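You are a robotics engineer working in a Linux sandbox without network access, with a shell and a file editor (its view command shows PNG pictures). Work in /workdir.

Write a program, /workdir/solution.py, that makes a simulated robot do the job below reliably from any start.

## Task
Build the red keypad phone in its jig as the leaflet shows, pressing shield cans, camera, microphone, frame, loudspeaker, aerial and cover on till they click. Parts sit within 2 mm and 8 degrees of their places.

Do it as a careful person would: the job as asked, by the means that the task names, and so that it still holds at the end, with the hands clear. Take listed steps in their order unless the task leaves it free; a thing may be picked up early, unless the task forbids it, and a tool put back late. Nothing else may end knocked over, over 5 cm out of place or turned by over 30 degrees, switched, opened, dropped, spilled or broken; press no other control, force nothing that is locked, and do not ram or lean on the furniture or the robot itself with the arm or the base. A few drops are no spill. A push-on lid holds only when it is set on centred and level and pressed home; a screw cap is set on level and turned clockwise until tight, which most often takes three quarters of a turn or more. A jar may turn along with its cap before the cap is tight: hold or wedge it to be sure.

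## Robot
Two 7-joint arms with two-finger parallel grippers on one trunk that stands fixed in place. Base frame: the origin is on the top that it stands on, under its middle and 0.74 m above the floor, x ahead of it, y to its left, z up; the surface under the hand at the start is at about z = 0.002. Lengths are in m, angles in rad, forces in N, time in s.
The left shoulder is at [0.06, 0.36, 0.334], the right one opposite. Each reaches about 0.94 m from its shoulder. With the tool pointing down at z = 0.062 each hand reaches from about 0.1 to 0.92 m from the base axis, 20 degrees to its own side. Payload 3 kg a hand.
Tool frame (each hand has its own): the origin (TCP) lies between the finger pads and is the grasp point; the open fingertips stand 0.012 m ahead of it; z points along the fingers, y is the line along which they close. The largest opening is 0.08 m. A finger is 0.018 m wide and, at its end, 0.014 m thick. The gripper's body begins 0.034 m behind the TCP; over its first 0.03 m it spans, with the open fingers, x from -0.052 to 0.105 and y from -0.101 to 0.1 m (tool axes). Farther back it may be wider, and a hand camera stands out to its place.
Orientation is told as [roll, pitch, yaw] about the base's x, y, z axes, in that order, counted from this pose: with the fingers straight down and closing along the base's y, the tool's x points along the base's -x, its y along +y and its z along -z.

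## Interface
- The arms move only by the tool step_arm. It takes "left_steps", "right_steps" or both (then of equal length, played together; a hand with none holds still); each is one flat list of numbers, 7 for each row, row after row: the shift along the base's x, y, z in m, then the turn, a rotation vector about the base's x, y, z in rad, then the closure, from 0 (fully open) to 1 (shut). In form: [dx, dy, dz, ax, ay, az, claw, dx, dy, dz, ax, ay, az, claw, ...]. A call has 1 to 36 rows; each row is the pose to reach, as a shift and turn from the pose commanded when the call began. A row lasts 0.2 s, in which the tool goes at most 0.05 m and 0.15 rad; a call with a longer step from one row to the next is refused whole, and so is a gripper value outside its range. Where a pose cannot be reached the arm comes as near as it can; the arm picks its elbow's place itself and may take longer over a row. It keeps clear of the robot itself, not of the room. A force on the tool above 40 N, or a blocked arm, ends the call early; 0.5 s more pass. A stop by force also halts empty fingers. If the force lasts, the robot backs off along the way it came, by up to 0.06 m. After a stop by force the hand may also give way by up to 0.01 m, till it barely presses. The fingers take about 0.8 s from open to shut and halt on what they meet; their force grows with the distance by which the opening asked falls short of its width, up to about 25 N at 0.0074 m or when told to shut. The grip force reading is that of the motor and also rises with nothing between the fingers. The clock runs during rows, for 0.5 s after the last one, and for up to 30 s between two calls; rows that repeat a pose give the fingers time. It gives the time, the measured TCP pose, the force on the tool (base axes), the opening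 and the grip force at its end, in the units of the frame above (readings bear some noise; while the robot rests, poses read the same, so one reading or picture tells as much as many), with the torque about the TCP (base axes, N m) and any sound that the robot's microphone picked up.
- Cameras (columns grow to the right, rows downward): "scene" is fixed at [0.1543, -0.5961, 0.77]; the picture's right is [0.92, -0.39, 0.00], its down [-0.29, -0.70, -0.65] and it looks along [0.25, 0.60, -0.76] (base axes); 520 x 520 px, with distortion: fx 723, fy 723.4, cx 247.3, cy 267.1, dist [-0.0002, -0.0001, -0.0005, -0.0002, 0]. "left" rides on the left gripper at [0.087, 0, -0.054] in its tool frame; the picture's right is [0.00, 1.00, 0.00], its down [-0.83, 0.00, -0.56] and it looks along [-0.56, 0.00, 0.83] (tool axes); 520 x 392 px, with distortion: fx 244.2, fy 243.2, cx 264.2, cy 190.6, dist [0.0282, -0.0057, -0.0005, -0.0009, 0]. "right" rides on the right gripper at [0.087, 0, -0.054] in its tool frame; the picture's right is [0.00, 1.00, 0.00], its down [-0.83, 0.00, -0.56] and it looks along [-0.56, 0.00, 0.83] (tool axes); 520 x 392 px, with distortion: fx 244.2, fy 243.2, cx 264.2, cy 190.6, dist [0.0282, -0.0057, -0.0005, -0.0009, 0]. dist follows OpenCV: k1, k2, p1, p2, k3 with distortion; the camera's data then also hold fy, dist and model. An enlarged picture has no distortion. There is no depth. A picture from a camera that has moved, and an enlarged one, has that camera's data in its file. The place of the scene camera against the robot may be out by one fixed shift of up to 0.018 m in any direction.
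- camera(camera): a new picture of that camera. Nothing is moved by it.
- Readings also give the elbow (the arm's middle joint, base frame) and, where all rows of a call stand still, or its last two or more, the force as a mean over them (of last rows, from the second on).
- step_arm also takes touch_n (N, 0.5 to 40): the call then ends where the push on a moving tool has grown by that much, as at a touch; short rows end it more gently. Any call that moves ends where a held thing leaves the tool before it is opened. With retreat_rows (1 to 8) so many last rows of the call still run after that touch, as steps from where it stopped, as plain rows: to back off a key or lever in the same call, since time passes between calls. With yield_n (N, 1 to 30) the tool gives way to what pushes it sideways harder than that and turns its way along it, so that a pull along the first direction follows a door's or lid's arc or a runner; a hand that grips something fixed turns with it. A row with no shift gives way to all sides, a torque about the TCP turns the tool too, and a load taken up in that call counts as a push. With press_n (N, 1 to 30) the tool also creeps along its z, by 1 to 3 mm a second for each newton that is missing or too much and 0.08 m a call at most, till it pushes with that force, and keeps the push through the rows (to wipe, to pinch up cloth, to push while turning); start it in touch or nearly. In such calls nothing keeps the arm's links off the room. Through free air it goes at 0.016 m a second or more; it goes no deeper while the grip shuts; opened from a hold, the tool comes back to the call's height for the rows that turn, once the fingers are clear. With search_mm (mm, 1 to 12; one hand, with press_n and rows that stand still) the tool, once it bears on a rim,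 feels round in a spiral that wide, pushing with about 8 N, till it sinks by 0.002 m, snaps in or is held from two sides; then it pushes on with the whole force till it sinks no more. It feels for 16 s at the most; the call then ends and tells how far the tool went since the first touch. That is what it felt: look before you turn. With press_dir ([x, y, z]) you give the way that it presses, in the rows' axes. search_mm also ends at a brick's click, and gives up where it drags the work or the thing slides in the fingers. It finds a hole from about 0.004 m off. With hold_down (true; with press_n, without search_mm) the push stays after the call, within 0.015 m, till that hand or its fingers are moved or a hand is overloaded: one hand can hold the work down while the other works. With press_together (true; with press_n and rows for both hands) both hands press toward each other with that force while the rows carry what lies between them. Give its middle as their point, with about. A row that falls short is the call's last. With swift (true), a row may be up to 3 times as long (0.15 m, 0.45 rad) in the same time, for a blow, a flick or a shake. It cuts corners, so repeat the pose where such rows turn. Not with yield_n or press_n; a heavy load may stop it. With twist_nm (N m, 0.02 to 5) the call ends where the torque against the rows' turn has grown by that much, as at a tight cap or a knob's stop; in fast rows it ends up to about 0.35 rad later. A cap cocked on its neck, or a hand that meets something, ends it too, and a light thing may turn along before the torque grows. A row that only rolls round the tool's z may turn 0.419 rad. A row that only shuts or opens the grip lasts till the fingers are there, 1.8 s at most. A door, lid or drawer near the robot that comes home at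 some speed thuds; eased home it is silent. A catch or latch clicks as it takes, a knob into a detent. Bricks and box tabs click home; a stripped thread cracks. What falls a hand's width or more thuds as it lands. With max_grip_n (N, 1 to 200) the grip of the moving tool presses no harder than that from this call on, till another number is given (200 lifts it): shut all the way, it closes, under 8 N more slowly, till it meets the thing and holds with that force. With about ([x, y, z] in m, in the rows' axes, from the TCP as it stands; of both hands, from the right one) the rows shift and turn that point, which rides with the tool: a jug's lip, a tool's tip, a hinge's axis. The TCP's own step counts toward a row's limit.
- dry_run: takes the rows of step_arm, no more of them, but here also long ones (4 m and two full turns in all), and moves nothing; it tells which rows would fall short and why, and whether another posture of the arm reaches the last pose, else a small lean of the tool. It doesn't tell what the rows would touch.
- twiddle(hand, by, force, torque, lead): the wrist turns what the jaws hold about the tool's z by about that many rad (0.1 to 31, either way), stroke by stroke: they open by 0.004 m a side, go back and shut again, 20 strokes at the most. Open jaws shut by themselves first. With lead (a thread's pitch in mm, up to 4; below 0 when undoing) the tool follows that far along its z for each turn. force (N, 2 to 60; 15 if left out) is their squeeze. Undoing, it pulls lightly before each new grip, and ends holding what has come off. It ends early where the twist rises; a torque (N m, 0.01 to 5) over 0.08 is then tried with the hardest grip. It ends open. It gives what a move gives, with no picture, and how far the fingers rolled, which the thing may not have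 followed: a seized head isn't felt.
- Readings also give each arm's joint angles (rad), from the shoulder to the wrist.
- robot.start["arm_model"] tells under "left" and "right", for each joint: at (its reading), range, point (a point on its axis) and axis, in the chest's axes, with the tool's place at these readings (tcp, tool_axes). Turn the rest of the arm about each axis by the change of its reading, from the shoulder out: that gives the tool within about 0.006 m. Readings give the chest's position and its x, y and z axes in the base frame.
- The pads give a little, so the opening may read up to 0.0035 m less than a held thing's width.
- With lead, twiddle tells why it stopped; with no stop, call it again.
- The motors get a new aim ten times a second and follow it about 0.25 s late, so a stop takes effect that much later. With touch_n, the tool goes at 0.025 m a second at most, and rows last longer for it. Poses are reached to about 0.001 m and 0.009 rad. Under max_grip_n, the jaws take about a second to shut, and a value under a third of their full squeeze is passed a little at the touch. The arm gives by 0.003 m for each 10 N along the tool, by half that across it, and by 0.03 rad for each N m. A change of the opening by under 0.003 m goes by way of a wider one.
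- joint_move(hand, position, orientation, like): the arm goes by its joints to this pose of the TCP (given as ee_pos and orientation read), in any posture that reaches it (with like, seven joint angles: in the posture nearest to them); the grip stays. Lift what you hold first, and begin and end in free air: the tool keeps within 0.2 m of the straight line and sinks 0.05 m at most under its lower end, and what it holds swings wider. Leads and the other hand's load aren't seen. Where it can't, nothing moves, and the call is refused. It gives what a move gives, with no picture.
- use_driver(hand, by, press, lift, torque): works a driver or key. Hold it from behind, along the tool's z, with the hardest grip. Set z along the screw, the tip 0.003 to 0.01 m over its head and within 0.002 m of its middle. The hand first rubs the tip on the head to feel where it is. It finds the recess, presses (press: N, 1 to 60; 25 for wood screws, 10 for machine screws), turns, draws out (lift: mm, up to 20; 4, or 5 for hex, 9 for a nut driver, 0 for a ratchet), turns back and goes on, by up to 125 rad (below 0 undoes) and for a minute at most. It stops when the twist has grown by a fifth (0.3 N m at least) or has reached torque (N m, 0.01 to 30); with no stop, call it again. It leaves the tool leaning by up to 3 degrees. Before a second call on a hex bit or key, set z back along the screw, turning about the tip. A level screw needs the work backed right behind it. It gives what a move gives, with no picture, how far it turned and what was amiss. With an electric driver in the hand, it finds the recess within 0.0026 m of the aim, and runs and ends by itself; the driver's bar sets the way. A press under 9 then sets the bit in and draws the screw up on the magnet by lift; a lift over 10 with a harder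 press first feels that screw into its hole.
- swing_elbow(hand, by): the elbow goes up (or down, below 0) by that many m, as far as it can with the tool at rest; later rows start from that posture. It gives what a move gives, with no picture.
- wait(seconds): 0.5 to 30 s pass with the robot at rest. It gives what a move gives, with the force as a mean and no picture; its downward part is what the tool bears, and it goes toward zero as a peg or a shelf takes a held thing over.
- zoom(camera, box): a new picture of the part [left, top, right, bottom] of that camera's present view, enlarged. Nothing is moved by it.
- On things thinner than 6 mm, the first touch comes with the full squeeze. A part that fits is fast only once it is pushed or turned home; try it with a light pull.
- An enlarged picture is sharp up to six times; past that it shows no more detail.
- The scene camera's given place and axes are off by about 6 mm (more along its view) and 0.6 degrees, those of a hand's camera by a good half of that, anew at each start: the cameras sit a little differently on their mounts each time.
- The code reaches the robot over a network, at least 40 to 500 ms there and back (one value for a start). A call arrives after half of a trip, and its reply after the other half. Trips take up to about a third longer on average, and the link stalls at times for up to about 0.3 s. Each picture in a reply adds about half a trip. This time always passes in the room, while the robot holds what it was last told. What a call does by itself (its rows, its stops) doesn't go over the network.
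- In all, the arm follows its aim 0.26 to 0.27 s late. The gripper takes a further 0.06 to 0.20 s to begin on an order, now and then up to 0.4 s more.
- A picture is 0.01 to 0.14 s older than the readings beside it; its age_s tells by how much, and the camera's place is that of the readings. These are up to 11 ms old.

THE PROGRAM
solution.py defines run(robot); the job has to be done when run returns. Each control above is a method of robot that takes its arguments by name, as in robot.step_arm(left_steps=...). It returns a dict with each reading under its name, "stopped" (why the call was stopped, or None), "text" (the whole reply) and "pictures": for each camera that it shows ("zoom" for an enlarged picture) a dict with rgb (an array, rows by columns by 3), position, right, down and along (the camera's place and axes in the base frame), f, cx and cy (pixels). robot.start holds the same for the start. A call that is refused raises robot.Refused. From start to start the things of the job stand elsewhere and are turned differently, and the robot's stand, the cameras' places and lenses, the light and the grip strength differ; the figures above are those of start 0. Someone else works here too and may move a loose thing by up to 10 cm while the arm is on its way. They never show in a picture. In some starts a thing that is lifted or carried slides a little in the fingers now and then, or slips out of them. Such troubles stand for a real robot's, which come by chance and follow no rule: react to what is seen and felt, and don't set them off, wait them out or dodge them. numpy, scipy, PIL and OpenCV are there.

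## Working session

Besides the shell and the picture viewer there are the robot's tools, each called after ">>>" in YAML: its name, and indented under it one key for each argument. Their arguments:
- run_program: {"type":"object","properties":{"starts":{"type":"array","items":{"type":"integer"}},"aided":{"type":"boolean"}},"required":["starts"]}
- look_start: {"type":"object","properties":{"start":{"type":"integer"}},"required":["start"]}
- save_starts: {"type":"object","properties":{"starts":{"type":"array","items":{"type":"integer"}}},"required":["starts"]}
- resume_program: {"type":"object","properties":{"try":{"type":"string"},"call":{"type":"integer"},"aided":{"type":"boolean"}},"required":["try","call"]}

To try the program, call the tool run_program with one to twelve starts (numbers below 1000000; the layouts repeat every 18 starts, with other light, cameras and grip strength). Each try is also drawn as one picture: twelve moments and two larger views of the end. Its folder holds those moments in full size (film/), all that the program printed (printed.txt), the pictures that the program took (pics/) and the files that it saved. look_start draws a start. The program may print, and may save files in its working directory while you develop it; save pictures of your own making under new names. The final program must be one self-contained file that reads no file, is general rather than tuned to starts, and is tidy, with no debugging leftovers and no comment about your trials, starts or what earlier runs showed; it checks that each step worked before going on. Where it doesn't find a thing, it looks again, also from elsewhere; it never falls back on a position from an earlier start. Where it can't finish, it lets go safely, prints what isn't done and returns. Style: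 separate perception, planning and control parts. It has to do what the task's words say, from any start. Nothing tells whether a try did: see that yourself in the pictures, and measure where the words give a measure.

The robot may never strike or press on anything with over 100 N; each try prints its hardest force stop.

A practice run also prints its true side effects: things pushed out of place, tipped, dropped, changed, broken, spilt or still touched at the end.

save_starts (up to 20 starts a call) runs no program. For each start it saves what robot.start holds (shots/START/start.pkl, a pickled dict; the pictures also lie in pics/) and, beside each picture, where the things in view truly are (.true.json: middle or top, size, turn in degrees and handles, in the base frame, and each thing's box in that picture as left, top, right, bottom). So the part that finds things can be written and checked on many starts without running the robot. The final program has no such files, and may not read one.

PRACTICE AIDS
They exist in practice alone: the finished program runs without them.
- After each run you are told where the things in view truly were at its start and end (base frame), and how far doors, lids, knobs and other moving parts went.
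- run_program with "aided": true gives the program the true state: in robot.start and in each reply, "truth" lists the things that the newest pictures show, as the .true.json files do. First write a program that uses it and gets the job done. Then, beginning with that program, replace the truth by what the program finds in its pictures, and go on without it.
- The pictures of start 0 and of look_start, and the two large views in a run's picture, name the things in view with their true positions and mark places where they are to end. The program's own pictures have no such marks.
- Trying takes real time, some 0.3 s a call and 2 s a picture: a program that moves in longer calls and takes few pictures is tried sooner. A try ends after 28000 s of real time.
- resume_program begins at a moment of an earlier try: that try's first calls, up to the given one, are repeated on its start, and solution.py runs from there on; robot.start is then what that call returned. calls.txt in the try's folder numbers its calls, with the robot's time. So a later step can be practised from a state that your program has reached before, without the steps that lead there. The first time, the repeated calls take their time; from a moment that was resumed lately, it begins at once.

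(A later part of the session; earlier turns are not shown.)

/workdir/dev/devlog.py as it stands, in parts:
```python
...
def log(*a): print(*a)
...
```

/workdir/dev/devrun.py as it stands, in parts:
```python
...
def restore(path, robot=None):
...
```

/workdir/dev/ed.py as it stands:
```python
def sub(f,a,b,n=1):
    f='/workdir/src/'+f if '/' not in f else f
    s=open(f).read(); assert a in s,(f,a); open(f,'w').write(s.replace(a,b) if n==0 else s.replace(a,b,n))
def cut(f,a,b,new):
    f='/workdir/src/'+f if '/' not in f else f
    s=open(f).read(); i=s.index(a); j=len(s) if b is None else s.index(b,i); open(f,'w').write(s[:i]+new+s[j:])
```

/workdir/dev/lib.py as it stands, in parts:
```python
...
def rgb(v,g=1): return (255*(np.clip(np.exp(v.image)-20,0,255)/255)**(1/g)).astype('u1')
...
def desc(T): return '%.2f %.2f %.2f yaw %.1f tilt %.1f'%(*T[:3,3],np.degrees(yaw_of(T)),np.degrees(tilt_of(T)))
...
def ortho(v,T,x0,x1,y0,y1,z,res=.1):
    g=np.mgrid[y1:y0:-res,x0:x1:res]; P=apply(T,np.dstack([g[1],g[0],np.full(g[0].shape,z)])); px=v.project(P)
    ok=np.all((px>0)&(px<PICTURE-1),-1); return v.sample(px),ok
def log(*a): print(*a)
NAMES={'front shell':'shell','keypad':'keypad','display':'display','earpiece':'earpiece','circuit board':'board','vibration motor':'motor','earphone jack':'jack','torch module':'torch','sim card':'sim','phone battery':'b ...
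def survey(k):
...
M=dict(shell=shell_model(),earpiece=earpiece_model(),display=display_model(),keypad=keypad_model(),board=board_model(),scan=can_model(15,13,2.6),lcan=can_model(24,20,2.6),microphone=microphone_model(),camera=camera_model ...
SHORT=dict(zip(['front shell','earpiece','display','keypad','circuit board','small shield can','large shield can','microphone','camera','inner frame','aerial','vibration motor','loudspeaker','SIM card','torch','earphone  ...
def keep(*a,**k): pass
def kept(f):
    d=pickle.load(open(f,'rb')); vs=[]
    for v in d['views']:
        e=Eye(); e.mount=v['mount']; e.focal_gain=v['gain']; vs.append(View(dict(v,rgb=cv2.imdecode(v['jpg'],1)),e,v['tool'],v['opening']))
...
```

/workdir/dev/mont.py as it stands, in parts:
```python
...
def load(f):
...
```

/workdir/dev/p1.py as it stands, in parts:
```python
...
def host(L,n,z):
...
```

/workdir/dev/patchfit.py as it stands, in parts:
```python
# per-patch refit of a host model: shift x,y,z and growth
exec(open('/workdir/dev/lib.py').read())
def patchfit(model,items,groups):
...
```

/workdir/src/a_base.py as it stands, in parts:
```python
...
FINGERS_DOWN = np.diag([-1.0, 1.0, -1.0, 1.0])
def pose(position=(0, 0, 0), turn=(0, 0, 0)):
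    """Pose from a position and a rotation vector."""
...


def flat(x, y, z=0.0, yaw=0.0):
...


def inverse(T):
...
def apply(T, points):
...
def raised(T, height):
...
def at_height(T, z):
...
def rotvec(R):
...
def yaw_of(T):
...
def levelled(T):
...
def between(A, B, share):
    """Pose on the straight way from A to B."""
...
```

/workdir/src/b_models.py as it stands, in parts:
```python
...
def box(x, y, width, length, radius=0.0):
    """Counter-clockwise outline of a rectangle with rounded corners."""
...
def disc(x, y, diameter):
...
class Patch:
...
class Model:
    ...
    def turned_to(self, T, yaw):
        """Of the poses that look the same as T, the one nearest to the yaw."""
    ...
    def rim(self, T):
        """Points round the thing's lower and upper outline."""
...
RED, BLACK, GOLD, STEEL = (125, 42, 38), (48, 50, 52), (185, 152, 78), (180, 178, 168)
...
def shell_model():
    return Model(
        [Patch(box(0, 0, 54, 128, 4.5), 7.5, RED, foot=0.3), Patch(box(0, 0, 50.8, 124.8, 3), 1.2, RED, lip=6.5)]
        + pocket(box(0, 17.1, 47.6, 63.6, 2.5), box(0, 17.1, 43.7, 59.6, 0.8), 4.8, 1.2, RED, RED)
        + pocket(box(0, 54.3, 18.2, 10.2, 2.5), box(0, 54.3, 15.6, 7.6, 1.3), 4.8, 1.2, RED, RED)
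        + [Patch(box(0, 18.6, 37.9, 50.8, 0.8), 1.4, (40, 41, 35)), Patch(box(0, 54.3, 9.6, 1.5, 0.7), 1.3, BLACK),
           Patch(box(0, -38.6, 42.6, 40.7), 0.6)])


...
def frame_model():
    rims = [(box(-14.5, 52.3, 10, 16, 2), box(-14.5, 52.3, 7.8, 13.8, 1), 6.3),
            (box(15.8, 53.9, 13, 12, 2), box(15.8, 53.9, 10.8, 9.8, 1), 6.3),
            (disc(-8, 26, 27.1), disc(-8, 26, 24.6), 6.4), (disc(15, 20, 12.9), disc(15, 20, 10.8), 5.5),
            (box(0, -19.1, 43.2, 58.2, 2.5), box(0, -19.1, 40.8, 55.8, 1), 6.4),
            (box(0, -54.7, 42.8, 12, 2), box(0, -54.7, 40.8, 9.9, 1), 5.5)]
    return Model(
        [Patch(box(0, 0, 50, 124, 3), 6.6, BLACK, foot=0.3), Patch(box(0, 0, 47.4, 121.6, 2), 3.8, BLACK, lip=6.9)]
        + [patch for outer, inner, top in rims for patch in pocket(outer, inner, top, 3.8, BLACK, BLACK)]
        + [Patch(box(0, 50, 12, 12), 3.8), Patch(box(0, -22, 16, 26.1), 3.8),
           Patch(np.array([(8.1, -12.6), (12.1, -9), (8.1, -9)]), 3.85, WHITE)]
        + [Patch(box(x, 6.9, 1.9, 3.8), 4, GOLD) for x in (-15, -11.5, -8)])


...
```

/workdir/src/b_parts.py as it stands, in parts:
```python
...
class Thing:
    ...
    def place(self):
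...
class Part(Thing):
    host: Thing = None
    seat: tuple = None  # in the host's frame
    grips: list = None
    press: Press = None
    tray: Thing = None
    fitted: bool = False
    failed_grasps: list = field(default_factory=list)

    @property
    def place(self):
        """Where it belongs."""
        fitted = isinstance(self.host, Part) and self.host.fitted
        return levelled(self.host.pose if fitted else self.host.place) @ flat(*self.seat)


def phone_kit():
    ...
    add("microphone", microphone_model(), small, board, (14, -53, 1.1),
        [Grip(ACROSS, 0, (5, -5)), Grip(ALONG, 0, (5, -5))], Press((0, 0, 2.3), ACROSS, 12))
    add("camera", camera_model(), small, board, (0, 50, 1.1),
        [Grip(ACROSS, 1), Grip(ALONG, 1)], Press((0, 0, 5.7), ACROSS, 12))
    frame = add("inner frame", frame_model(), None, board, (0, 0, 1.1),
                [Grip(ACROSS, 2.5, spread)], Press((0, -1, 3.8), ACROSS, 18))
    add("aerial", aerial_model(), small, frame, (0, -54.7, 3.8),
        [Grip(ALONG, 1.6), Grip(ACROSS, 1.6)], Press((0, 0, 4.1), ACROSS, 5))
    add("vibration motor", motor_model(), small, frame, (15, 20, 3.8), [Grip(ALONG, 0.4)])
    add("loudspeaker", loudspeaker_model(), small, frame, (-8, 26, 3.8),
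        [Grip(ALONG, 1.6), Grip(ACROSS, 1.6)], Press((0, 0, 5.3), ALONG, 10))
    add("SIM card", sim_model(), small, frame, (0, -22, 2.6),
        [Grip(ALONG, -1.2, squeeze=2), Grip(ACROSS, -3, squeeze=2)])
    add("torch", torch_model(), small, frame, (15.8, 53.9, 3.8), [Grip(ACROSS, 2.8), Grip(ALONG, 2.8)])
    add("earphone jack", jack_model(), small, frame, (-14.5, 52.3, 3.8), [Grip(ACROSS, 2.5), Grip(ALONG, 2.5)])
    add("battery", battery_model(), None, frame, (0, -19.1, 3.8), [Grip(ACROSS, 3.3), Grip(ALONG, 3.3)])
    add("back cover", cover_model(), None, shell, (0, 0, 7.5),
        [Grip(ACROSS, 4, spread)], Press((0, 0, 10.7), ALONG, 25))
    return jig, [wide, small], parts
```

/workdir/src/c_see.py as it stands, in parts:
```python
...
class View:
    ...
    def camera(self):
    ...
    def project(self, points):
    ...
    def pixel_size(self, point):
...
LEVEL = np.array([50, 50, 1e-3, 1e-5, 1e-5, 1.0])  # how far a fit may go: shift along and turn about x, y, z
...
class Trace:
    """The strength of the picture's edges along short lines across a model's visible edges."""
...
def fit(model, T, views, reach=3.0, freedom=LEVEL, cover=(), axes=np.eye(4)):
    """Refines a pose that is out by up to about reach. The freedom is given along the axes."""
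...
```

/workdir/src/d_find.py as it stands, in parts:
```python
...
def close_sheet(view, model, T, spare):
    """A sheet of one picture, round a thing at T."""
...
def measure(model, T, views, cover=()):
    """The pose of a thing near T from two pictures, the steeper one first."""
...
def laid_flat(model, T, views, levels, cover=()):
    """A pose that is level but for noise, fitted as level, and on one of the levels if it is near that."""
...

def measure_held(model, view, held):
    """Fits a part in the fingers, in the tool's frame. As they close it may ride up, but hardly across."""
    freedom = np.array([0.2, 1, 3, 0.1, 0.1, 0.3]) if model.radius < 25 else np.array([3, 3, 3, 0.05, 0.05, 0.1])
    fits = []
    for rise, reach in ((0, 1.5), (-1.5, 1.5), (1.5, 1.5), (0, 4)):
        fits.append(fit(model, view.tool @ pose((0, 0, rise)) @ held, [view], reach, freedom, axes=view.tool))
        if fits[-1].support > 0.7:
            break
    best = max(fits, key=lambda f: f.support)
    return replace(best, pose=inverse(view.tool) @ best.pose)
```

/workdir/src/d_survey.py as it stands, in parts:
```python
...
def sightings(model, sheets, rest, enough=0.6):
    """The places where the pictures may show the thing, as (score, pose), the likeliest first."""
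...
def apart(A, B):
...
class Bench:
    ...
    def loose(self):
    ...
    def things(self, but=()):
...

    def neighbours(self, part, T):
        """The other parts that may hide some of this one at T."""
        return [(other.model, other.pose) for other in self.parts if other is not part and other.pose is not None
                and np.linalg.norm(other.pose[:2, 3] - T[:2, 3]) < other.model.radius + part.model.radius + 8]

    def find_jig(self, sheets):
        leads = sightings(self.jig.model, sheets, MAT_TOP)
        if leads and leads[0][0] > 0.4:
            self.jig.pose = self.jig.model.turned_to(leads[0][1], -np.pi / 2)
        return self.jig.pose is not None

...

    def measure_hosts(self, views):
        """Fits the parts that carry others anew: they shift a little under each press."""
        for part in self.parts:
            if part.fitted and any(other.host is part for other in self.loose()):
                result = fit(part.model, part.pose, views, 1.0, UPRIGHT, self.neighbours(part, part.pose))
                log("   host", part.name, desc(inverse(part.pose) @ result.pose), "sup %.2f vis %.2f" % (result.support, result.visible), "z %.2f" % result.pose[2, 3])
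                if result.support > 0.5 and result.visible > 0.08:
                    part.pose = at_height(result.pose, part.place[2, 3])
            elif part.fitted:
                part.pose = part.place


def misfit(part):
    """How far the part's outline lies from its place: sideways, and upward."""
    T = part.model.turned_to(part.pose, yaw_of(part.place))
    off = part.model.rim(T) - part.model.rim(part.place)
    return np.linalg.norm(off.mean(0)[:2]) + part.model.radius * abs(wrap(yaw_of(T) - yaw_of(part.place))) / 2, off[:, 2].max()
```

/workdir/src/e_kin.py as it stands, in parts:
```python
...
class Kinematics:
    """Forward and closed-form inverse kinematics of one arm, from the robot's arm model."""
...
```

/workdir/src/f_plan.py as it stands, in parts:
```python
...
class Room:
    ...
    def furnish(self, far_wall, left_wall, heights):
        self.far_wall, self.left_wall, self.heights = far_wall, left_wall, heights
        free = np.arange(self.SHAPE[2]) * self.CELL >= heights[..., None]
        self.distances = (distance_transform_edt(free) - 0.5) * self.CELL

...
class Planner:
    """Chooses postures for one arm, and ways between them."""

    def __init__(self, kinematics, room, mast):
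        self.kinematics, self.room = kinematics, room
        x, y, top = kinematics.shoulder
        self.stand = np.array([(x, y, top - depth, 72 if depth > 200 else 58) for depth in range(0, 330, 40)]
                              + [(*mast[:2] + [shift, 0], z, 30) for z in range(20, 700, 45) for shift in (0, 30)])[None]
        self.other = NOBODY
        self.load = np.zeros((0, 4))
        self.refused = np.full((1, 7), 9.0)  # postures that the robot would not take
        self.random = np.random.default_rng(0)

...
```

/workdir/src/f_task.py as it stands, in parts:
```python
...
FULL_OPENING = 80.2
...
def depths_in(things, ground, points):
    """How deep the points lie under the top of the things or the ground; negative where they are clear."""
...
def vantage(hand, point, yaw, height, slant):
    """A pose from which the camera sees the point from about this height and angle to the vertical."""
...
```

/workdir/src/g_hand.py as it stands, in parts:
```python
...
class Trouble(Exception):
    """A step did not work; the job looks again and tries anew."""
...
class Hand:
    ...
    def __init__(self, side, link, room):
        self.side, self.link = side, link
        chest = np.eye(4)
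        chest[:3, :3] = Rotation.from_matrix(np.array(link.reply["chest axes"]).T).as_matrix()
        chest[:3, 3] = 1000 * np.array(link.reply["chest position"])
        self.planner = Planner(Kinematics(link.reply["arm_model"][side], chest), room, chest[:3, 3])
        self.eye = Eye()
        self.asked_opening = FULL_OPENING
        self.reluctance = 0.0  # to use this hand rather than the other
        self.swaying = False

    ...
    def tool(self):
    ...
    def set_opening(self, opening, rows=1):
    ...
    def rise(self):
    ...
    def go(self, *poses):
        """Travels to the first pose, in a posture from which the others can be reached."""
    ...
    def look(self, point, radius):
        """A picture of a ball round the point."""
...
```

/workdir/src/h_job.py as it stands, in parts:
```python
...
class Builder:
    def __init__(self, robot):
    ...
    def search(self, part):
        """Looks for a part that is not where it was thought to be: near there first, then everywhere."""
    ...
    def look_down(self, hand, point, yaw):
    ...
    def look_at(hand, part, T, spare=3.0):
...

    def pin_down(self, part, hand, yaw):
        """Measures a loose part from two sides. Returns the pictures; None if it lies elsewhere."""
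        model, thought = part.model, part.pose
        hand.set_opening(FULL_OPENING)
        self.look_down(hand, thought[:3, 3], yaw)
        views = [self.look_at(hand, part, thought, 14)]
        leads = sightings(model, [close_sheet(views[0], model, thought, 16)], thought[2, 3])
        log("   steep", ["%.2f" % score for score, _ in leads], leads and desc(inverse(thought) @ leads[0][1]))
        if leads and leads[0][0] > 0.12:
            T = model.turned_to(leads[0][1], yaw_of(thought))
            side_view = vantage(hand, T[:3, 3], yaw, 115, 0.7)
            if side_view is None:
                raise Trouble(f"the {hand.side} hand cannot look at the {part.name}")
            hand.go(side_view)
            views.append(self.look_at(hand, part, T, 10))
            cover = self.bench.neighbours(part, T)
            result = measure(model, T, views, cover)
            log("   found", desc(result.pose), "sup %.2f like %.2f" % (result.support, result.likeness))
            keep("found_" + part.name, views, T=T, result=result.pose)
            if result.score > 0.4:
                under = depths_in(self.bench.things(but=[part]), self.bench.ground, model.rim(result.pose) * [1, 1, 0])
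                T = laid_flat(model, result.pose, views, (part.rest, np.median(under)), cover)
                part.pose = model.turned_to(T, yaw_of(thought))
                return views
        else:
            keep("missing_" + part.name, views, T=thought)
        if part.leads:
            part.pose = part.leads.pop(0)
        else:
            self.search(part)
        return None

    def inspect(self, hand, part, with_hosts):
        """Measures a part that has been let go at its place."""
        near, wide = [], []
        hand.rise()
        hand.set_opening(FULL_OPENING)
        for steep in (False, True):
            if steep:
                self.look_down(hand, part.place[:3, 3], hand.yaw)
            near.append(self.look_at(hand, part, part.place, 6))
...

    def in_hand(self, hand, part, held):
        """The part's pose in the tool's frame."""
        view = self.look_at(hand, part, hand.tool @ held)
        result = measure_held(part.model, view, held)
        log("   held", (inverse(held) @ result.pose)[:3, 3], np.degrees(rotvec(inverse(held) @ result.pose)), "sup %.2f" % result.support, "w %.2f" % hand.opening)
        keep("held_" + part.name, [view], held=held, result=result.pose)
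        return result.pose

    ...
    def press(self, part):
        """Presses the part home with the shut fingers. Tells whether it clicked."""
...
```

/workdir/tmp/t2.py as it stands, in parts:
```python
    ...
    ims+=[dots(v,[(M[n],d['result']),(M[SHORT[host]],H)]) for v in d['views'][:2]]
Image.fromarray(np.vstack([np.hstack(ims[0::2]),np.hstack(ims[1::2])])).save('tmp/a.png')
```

```bash
cd /workdir; cat > tmp/t.py <<'E'
exec(open('/workdir/dev/lib.py').read())
ims=[]
for f,i in (('023_found_inner_frame',0),('036_set_vibration_motor',3),('027_set_inner_frame',0)):
    d=kept(f'runs/039_start0/{f}.pkl'); v=d['views'][i]
    T=dict(d.get('cover',[])).get('inner frame',d['result'])
    r=fit(M['frame'],levelled(T),[v],1.0,LEVEL); T=r.pose; print(desc(T),r.support,apply(inverse(T),v.camera[:3,3]))
    res=.04
    im,ok=ortho(v,T,-27,27,43,64,6.2,res)
    im=np.uint8(255*(np.clip(np.exp(im)-20,0,110)/110)**.9*ok[...,None]).copy()
    for x in range(-25,26):
        cv2.line(im,(int((x+27)/res),0),(int((x+27)/res),14 if x%5 else 30),(0,255,0),1)
        cv2.line(im,(int((x+27)/res),255),(int((x+27)/res),260 if x%5 else 275),(0,255,0),1)
        if x%5==0: cv2.putText(im,str(x),(int((x+27)/res)+2,40),0,.45,(255,255,0),1)
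    for y in range(44,64):
        for x0 in (290,1040): cv2.line(im,(x0,int((64-y)/res)),(x0+(6 if y%5 else 20),int((64-y)/res)),(0,255,0),1)
        if y%5==0: cv2.putText(im,str(y),(315,int((64-y)/res)),0,.45,(255,255,0),1)
    ims.append(im)
Image.fromarray(np.vstack(ims)).save('tmp/a.png')
E
python tmp/t.py
```

```text
440.16 155.52 1.40 yaw -2.1 tilt 0.0 0.754624077431963 [ -0.14  37.47 209.77]
314.91 19.54 18.10 yaw -89.2 tilt 0.0 0.7226672987414914 [-22.37  19.7  212.76]
314.67 19.71 17.74 yaw -89.3 tilt 0.0 0.7239161580000167 [-0.39 87.8  94.62]
```

View /workdir/tmp/a.png

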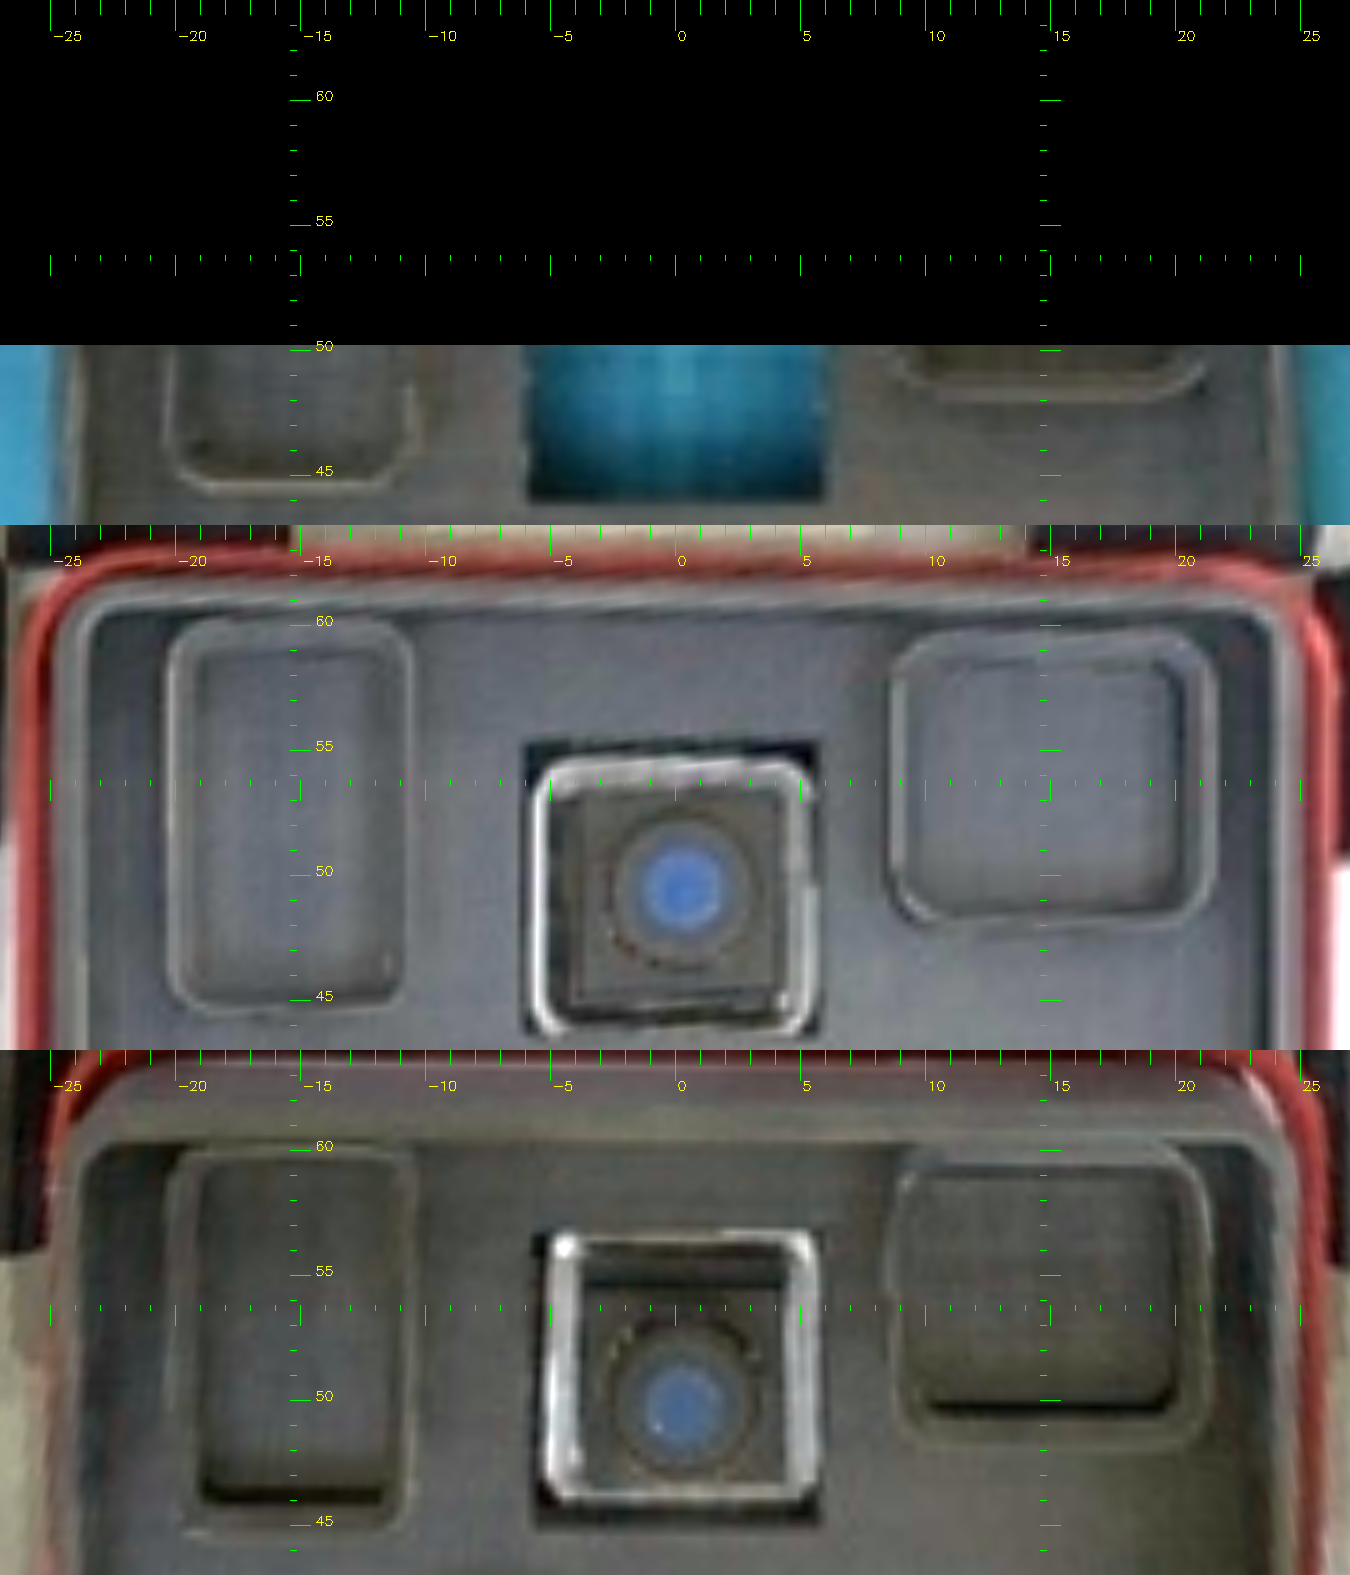

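```bash
cd /workdir; cat > tmp/e.py <<'E'
exec(open('/workdir/dev/ed.py').read())
sub('b_models.py','(box(-14.5, 52.3, 10, 16, 2), box(-14.5, 52.3, 7.8, 13.8, 1), 6.3)','(box(-15.4, 52.4, 10, 16, 2), box(-15.4, 52.4, 7.8, 13.8, 1), 6.3)')
sub('b_models.py','(box(15.8, 53.9, 13, 12, 2), box(15.8, 53.9, 10.8, 9.8, 1), 6.3)','(box(15, 54, 13, 12, 2), box(15, 54, 10.8, 9.8, 1), 6.3)')
sub('b_models.py','(disc(15, 20, 12.9), disc(15, 20, 10.8), 5.5)','(disc(14.7, 20, 12.9), disc(14.7, 20, 10.8), 5.5)')
sub('b_parts.py','(15.8, 53.9, 3.8)','(15, 54, 3.8)'); sub('b_parts.py','(-14.5, 52.3, 3.8)','(-15.4, 52.4, 3.8)'); sub('b_parts.py','(15, 20, 3.8)','(14.7, 20, 3.8)')
E
python tmp/e.py
cat > tmp/t.py <<'E'
exec(open('/workdir/dev/lib.py').read())
ims=[]
for n,fs in (('torch',['046_found_torch','049_set_torch']),('camera',['014_found_camera','021_set_camera'])):
  for f in fs:
    d=kept(f'runs/039_start0/{f}.pkl')
    for v in d['views'][:2]:
        T=d['result']; c=v.project(apply(T,(0,0,3))); r=11/v.pixel_size(T[:3,3]); s=380/(2*r)
        A=np.float32([[s,0,190-s*c[0]],[0,s,190-s*c[1]]])
        im=cv2.warpAffine(rgb(v,.8),A,(380,380),flags=cv2.INTER_CUBIC)
        t=Trace(M[n],T,v,.6)
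        for u in t.pixels: cv2.circle(im,tuple(int(x) for x in (s*(u-c)+190)*16),16,(0,255,0),-1,cv2.LINE_AA,4)
        ims.append(im)
Image.fromarray(np.vstack([np.hstack(ims[:4]),np.hstack(ims[4:])])).save('tmp/a.png')
E
python tmp/t.py
```

```text
(no output)
```

View /workdir/tmp/a.png

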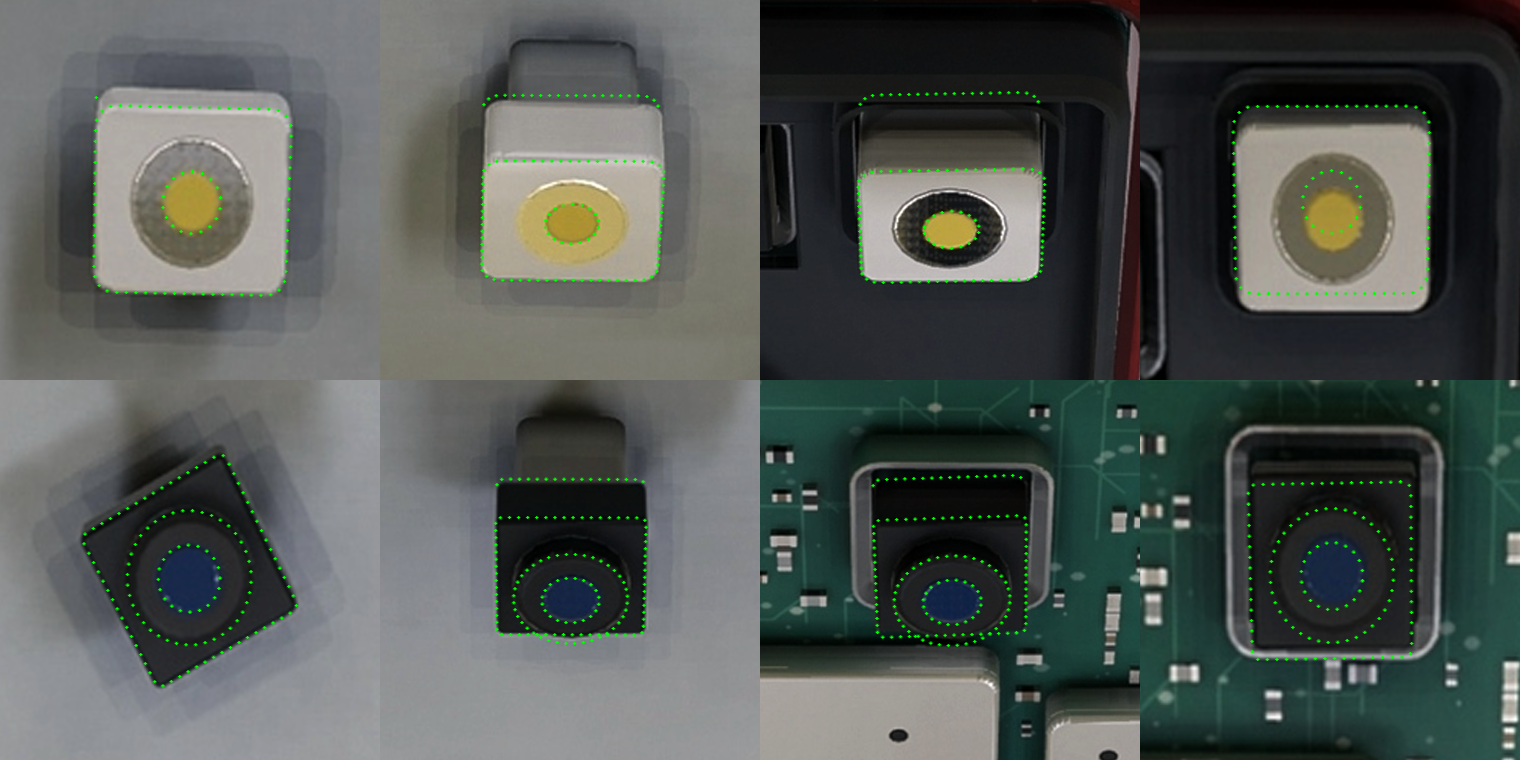

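```bash
cd /workdir; cat > tmp/t.py <<'E'
exec(open('/workdir/dev/lib.py').read())
exec(open('/workdir/dev/devrun.py').read())
b=restore('runs/032_start0/state_0333.pk'); J=b.bench.jig.pose; jm=b.bench.jig.model; print(desc(J))
for f in sorted(glob.glob('runs/032_start0/0*_set_*.pkl'))+sorted(glob.glob('runs/039_start0/0*_set_*.pkl')):
    d=kept(f); cov=dict(d.get('cover',[]))
    if len(d['views'])<4: continue
    cover=[(M[SHORT[n]],P) for n,P in cov.items() if P is not None and n in('front shell','inner frame')]
    s=''
    for v in d['views'][2:]:
        r=fit(jm,J,[v],1.0,LEVEL,cover); e=r.pose[:3,3]-J[:3,3]; yaw=yaw_of(v.tool@FINGERS_DOWN); el=apply(flat(0,0,0,-yaw),e)
        s+=' | yaw %4.0f world %5.2f %5.2f  own %5.2f %5.2f sup %.2f vis %.2f'%(np.degrees(yaw),*e[:2],*el[:2],r.support,r.visible)
    print('%-22s'%f[16:38],s)
E
python tmp/t.py
```

```text
315.29 19.85 2.00 yaw -89.8 tilt 0.0
006_set_front_shell.pk  | yaw    0 world -0.12  0.14  own -0.12  0.14 sup 0.70 vis 0.69 | yaw    0 world -0.06  0.16  own -0.06  0.16 sup 0.84 vis 0.47
010_set_earpiece.pkl    | yaw    1 world -0.24 -0.02  own -0.24 -0.02 sup 0.87 vis 0.39 | yaw    1 world -0.23  0.07  own -0.23  0.07 sup 0.89 vis 0.31
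014_set_display.pkl     | yaw  -90 world -0.01 -0.07  own  0.07 -0.01 sup 0.76 vis 0.56 | yaw  -90 world -0.21 -0.09  own  0.09 -0.21 sup 0.86 vis 0.68
018_set_keypad.pkl      | yaw  180 world -0.01  0.20  own  0.01 -0.20 sup 0.79 vis 0.40 | yaw -180 world -0.09  0.20  own  0.09 -0.20 sup 0.90 vis 0.35
022_set_circuit_board.  | yaw -180 world  0.07  0.08  own -0.07 -0.08 sup 0.74 vis 0.58 | yaw -180 world  0.12  0.13  own -0.12 -0.13 sup 0.88 vis 0.41
027_set_small_shield_c  | yaw  -90 world -0.17  0.12  own -0.12 -0.17 sup 0.80 vis 0.61 | yaw  -90 world -0.29  0.09  own -0.09 -0.29 sup 0.83 vis 0.52
008_set_large_shield_c  | yaw  -90 world -0.02 -0.07  own  0.07 -0.02 sup 0.76 vis 0.56 | yaw  -90 world  0.00  0.10  own -0.10  0.00 sup 0.86 vis 0.71
013_set_microphone.pkl  | yaw    0 world -0.37  0.09  own -0.37  0.09 sup 0.77 vis 0.54 | yaw    0 world -0.46  0.36  own -0.46  0.36 sup 0.90 vis 0.45
022_set_camera.pkl      | yaw -180 world -0.04 -0.10  own  0.04  0.10 sup 0.74 vis 0.56 | yaw -180 world -0.30 -0.13  own  0.30  0.13 sup 0.87 vis 0.44
027_set_inner_frame.pk  | yaw -180 world -0.18  0.21  own  0.18 -0.22 sup 0.72 vis 0.54 | yaw -180 world -0.29  0.18  own  0.29 -0.18 sup 0.90 vis 0.42
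032_set_aerial.pkl      | yaw -179 world -0.16  0.31  own  0.16 -0.31 sup 0.80 vis 0.36 | yaw -180 world  0.23  0.01  own -0.23 -0.01 sup 0.86 vis 0.31
036_set_vibration_moto  | yaw  -89 world -0.08  0.21  own -0.21 -0.08 sup 0.74 vis 0.55 | yaw  -89 world -0.13  0.17  own -0.17 -0.13 sup 0.83 vis 0.52
041_set_loudspeaker.pk  | yaw  -89 world -0.42  0.04  own -0.05 -0.42 sup 0.67 vis 0.55 | yaw  -89 world -0.03  0.08  own -0.08 -0.03 sup 0.86 vis 0.69
045_set_SIM_card.pkl    | yaw  -88 world -0.07  0.17  own -0.18 -0.06 sup 0.73 vis 0.54 | yaw  -88 world  0.06  0.14  own -0.14  0.07 sup 0.88 vis 0.67
049_set_torch.pkl       | yaw -179 world  0.29 -0.03  own -0.29  0.04 sup 0.68 vis 0.56 | yaw -179 world -0.22 -0.30  own  0.22  0.29 sup 0.88 vis 0.43
053_set_earphone_jack.  | yaw    0 world -0.26  0.01  own -0.26  0.01 sup 0.82 vis 0.36 | yaw    0 world -0.26  0.03  own -0.26  0.03 sup 0.88 vis 0.33
057_set_battery.pkl     | yaw    0 world  0.02  0.25  own  0.02  0.25 sup 0.80 vis 0.47 | yaw    0 world -0.30  0.17  own -0.30  0.17 sup 0.92 vis 0.41
062_set_back_cover.pkl  | yaw  -90 world -0.41  0.21  own -0.21 -0.41 sup 0.58 vis 0.51 | yaw  -90 world -0.05  0.15  own -0.15 -0.05 sup 0.80 vis 0.69
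```

```bash
cd /workdir; for f in runs/03[2469]_start*/printed.txt; do awk -v f=${f:5:11} '/^  plan/{n=$2" "$3} /^   found/{print f, n, $0}' $f; done | awk '{print}' | sed 's/   found//' | awk '{s=$(NF-2)*$NF; printf "%s score %.2f\n",$0,s}' | sort -t' ' -k2,2 | cut -c1-130 | uniq | head -70; python -c "
import pickle; s=pickle.load(open('shots/0/start.pkl','rb')); print(s.keys()); print(s['pictures']['scene'].keys(), s['pictures']['scene']['position'])"
```

```text
034_start0/   353.54 -277.34 1.80 yaw -134.2 tilt 6.0 sup 0.89 like 1.00 score 0.89
034_start1/   247.09 -236.51 7.75 yaw -50.3 tilt 15.3 sup 0.85 like 0.98 score 0.83
034_start2/   375.22 199.85 4.34 yaw -1.0 tilt 10.7 sup 0.84 like 0.99 score 0.83
034_start3/   473.28 94.73 5.60 yaw -105.1 tilt 0.5 sup 0.89 like 1.00 score 0.89
034_start5/   317.92 119.85 4.09 yaw -166.3 tilt 9.4 sup 0.74 like 1.00 score 0.74
034_start6/   353.60 183.62 4.72 yaw -14.6 tilt 12.2 sup 0.84 like 0.94 score 0.79
034_start8/   188.93 148.91 5.77 yaw -141.5 tilt 0.3 sup 0.86 like 0.99 score 0.85
036_start10   135.13 -113.63 -0.49 yaw 131.1 tilt 11.5 sup 0.41 like 0.98 score 0.40
036_start11   356.77 60.33 11.83 yaw -108.4 tilt 0.3 sup 0.85 like 0.99 score 0.84
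036_start12   346.45 366.59 10.85 yaw -81.6 tilt 42.5 sup 0.78 like 0.94 score 0.73
036_start13   482.15 -210.63 2.01 yaw -106.5 tilt 0.3 sup 0.92 like 0.97 score 0.89
036_start14   253.99 -109.83 10.07 yaw -172.5 tilt 15.9 sup 0.84 like 0.92 score 0.77
036_start17   397.05 -163.50 1.90 yaw -145.2 tilt 0.5 sup 0.90 like 1.00 score 0.90
036_start4/   144.40 90.47 4.63 yaw -42.9 tilt 19.1 sup 0.87 like 0.99 score 0.86
036_start9/   496.48 57.19 7.94 yaw -57.0 tilt 6.8 sup 0.87 like 1.00 score 0.87
039_start0/ SIM card  233.68 -183.96 12.78 yaw -91.0 tilt 0.3 sup 0.88 like 0.99 score 0.87
039_start0/ aerial 234.49  234.83 -120.19 13.11 yaw -91.0 tilt 0.8 sup 0.82 like 0.98 score 0.80
039_start0/ back cover  446.74 -96.20 2.04 yaw -38.8 tilt 0.3 sup 0.90 like 0.99 score 0.89
039_start0/ battery 419.85  421.23 -309.00 1.89 yaw 175.9 tilt 0.3 sup 0.86 like 0.95 score 0.82
039_start0/ camera 326.26  327.21 -198.00 12.96 yaw -91.1 tilt 2.3 sup 0.82 like 1.00 score 0.82
039_start0/ camera 362.90  364.29 19.69 19.40 yaw -91.6 tilt 2.1 sup 0.74 like 0.99 score 0.73
032_start0/ circuit board  300.33 315.07 12.90 yaw -112.1 tilt 0.2 sup 0.89 like 0.93 score 0.83
032_start0/ display 266.58  266.84 240.01 13.34 yaw -118.0 tilt 0.4 sup 0.89 like 0.97 score 0.86
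039_start0/ earphone jack  281.16 -196.94 12.78 yaw -90.9 tilt 1.2 sup 0.83 like 0.97 score 0.81
032_start0/ earpiece 329.96  330.20 -61.87 13.38 yaw -90.9 tilt 0.6 sup 0.90 like 0.95 score 0.85
032_start0/ front shell  536.53 315.86 1.65 yaw -115.0 tilt 0.3 sup 0.79 like 0.98 score 0.77
039_start0/ inner frame  440.18 155.51 1.40 yaw -2.2 tilt 0.2 sup 0.75 like 1.00 score 0.75
032_start0/ keypad 233.85  233.91 167.16 12.64 yaw -111.1 tilt 0.3 sup 0.93 like 1.00 score 0.93
032_start0/ large shield  353.28 -277.56 1.20 yaw -133.8 tilt 5.5 sup 0.93 like 1.00 score 0.93
032_start0/ large shield  353.29 -277.44 1.49 yaw -133.7 tilt 6.0 sup 0.93 like 0.99 score 0.92
032_start0/ large shield  353.31 -277.55 1.36 yaw -133.6 tilt 6.0 sup 0.85 like 0.99 score 0.84
032_start0/ large shield  353.31 -277.56 1.39 yaw -133.8 tilt 5.8 sup 0.88 like 0.99 score 0.87
032_start0/ large shield  353.41 -277.48 1.40 yaw -133.8 tilt 5.8 sup 0.89 like 0.99 score 0.88
032_start0/ large shield  353.47 -277.77 1.15 yaw -133.7 tilt 6.0 sup 0.95 like 0.98 score 0.93
039_start0/ large shield  345.33 110.25 2.08 yaw -90.4 tilt 0.2 sup 0.94 like 0.99 score 0.93
039_start0/ large shield  353.40 -277.48 1.55 yaw -133.7 tilt 5.9 sup 0.90 like 1.00 score 0.90
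039_start0/ loudspeaker 282.37  283.12 -103.32 12.42 yaw -91.1 tilt 0.2 sup 0.87 like 0.99 score 0.86
039_start0/ microphone 284.08  284.33 -57.06 13.32 yaw -91.0 tilt 3.6 sup 0.90 like 0.99 score 0.89
032_start0/ small shield  328.34 -156.21 10.52 yaw -91.2 tilt 0.4 sup 0.91 like 1.00 score 0.91
039_start0/ torch 235.61  236.19 -58.14 12.45 yaw -90.6 tilt 2.0 sup 0.81 like 0.95 score 0.77
039_start0/ vibration motor  282.40 -153.04 12.77 yaw -91.1 tilt 3.6 sup 0.80 like 1.00 score 0.80
dict_keys(['stopped', 'text', 'clock', 'left_ee_pos', 'left_orientation', 'left_contact_force', 'left_torque', 'left_width', 'left_grasp_force', 'left_joint angles', 'left_elbow', 'right_ee_pos', 'right_orientation', 'right_contact_force', 'right_torque', 'right_width', 'right_grasp_force', 'right_joint angles', 'right_elbow', 'chest position', 'chest axes', 'pictures', 'arm_model'])
dict_keys(['position', 'right', 'down', 'along', 'f', 'cx', 'cy', 'fy', 'dist', 'model', 'age_s', 'rgb']) [ 0.1543 -0.5961  0.77  ]
```

```bash
cd /workdir; cat > tmp/e.py <<'E'
exec(open('/workdir/dev/ed.py').read())
# --- alignment of the pictures on the host
sub('d_find.py','def measure_held(','''def align(model, T, looks, cover):
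    """Fits a thing of known height in the last picture of two looks, and shifts the looks till they agree on it."""
    fits = [fit(model, T, views[-1:], 1.5, LEVEL, cover) for views in looks]
    if any(result.support < 0.5 or result.visible < 0.08 for result in fits):
        return T
    agreed = between(fits[0].pose, fits[1].pose, 0.65)
    for result, views in zip(fits, looks):
        for view in views:
            view.tool = agreed @ inverse(result.pose) @ view.tool
    return agreed


def measure_held(''')
cut('d_survey.py','    def measure_hosts','def misfit','''    def measure_hosts(self, part, looks):
        """Fits the parts that carry others anew, as they shift a little under each press."""
        if part.model.radius > 60:
            align(self.jig.model, self.jig.pose, looks, self.neighbours(None, self.jig.pose) + [(part.model, part.place)])
            return
        part.host.pose = align(part.host.model, part.host.pose, looks, self.neighbours(part.host, part.host.pose))
        log("   host", part.host.name, desc(inverse(self.jig.pose) @ part.host.pose))
        for other in self.parts:
            if other.fitted and other.model.radius < 60:
                other.pose = other.place
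            elif other.fitted and other is not part.host and any(guest.host is other for guest in self.loose()):
                result = fit(other.model, other.pose, [views[-1] for views in looks], 1.0, LEVEL, self.neighbours(other, other.pose))
                log("   host", other.name, desc(inverse(self.jig.pose) @ result.pose), "sup %.2f vis %.2f" % (result.support, result.visible))
                if result.support > 0.5 and result.visible > 0.08:
                    other.pose = between(other.pose, result.pose, 0.6)

    def drop(self, part):
        """Takes a part that was lost in the air to lie on what is under it."""
        T = levelled(part.pose)
        part.pose = at_height(T, np.median(self.heights_under(part, T)))

    def heights_under(self, part, T):
        return depths_in(self.things(but=[part]), self.ground, part.model.rim(T) * [1, 1, 0])


''')
cut('d_survey.py','    def neighbours','    def find_jig','''    def neighbours(self, part, T):
        """The other parts that may hide some of this one at T."""
        return [(other.model, other.pose) for other in self.parts if other is not part and other.pose is not None
                and apart(other.pose, T) < other.model.radius + (part or self.jig).model.radius + 8]

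''')
sub('d_survey.py','self.neighbours(None, self.jig.pose)','self.neighbours(self.jig, self.jig.pose)')
sub('d_survey.py','(part or self.jig)','part')
sub('b_parts.py','''    failed_grasps: list = field(default_factory=list)
''','''    clicked: bool = False
    presses: int = 0  # since it was last set down
    doubts: int = 0  # looks in a row that did not show it clearly
    failed_grasps: list = field(default_factory=list)
''')
sub('b_models.py','Patch(box(0, 0, 54, 128, 4.5), 7.5, RED, foot=0.3)','Patch(box(0, 0, 54, 128, 4.5), 7.2, RED, foot=0.3)')
sub('b_models.py','Patch(box(0, 0, 50, 124, 3), 6.6, BLACK, foot=0.3)','Patch(box(0, 0, 50, 124, 3), 6.3, BLACK, foot=0.1)')
sub('f_plan.py','distance_transform_edt(free) - 0.5) * self.CELL','distance_transform_edt(free).astype(np.float32) - 0.5) * self.CELL')
sub('f_plan.py','def __init__(self, kinematics, room, mast):','def __init__(self, kinematics, room, mast, scene_camera):')
sub('f_plan.py','''for shift in (0, 30)])[None]''','''for shift in (0, 30)]
                              + [(*scene_camera, 50)])[None]''')
sub('g_hand.py','''        self.planner = Planner(Kinematics(link.reply["arm_model"][side], chest), room, chest[:3, 3])
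''','''        scene_camera = 1000 * np.array(link.reply["pictures"]["scene"]["position"])
        self.planner = Planner(Kinematics(link.reply["arm_model"][side], chest), room, chest[:3, 3], scene_camera)
''')
cut('h_job.py','    def pin_down','    def in_hand','''    def pin_down(self, part, hand, yaw):
        """Measures a loose part from two sides. Returns the pictures; None if they do not show it clearly."""
        model, thought = part.model, part.pose
        yaw += (0, 1.6, -1.6)[part.doubts % 3]
        hand.set_opening(FULL_OPENING)
        self.look_down(hand, thought[:3, 3], yaw)
        views = [self.look_at(hand, part, thought, 14)]
        leads = sightings(model, [close_sheet(views[0], model, thought, 16)], thought[2, 3])
        log("   steep", ["%.2f" % score for score, _ in leads], leads and desc(inverse(thought) @ leads[0][1]))
        keep("steep_" + part.name, views[:not leads or leads[0][0] < 0.3], T=thought)
        if leads and leads[0][0] > 0.12:
            T = model.turned_to(leads[0][1], yaw_of(thought))
            side_view = vantage(hand, T[:3, 3], yaw, 115, 0.7)
            if side_view is None:
                raise Trouble(f"the {hand.side} hand cannot look at the {part.name}")
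            hand.go(side_view)
            views.append(self.look_at(hand, part, T, 10))
            cover = self.bench.neighbours(part, T)
            result = measure(model, T, views, cover)
            log("   found", desc(result.pose), "sup %.2f like %.2f" % (result.support, result.likeness))
            keep("found_" + part.name, views, T=T, result=result.pose)
            if result.score > 0.6 - 0.08 * part.doubts:
                levels = part.rest, np.median(self.bench.heights_under(part, result.pose))
                part.pose = model.turned_to(laid_flat(model, result.pose, views, levels, cover), yaw_of(thought))
                part.doubts = 0
                return views
            if result.score > 0.25 and part.doubts < 2:
                part.doubts += 1
                return None
        part.doubts = 0
        if part.leads:
            part.pose = part.leads.pop(0)
        else:
            self.search(part)
        return None

    def inspect(self, hand, part):
        """Measures a part that has been let go at its place, and the parts that carry it."""
        looks = []
        hand.rise()
        hand.set_opening(FULL_OPENING)
        for steep in (False, True):
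            if steep:
                self.look_down(hand, part.place[:3, 3], hand.yaw)
            looks.append([self.look_at(hand, part, part.place, 6)])
            if part.model.radius < 60:
                looks[-1].append(hand.look(raised(self.bench.jig.pose, 20)[:3, 3], 62))
        keep("set_" + part.name, [*looks[0], *looks[1]], place=part.place, cover=[(p.name, p.pose) for p in self.bench.parts if p.fitted])
        part.pose = part.place
        self.bench.measure_hosts(part, looks)
        result = measure(part.model, part.place, [looks[1][0], looks[0][0]], self.bench.neighbours(part, part.place))
        if result.score < 0.3:
            part.presses = np.inf
            raise Trouble(f"the {part.name} is not seen at its place")
        part.pose = result.pose
        off = inverse(part.place) @ part.model.turned_to(part.pose, yaw_of(part.place))
        log("   RESULT", part.name, off[:3, 3], np.degrees(rotvec(off)), "misfit %.2f %.2f" % misfit(part), "sup %.2f like %.2f" % (result.support, result.likeness))

''')
E
python tmp/e.py; grep -n "np.inf" src/h_job.py
```

```text
159:            part.presses = np.inf
```

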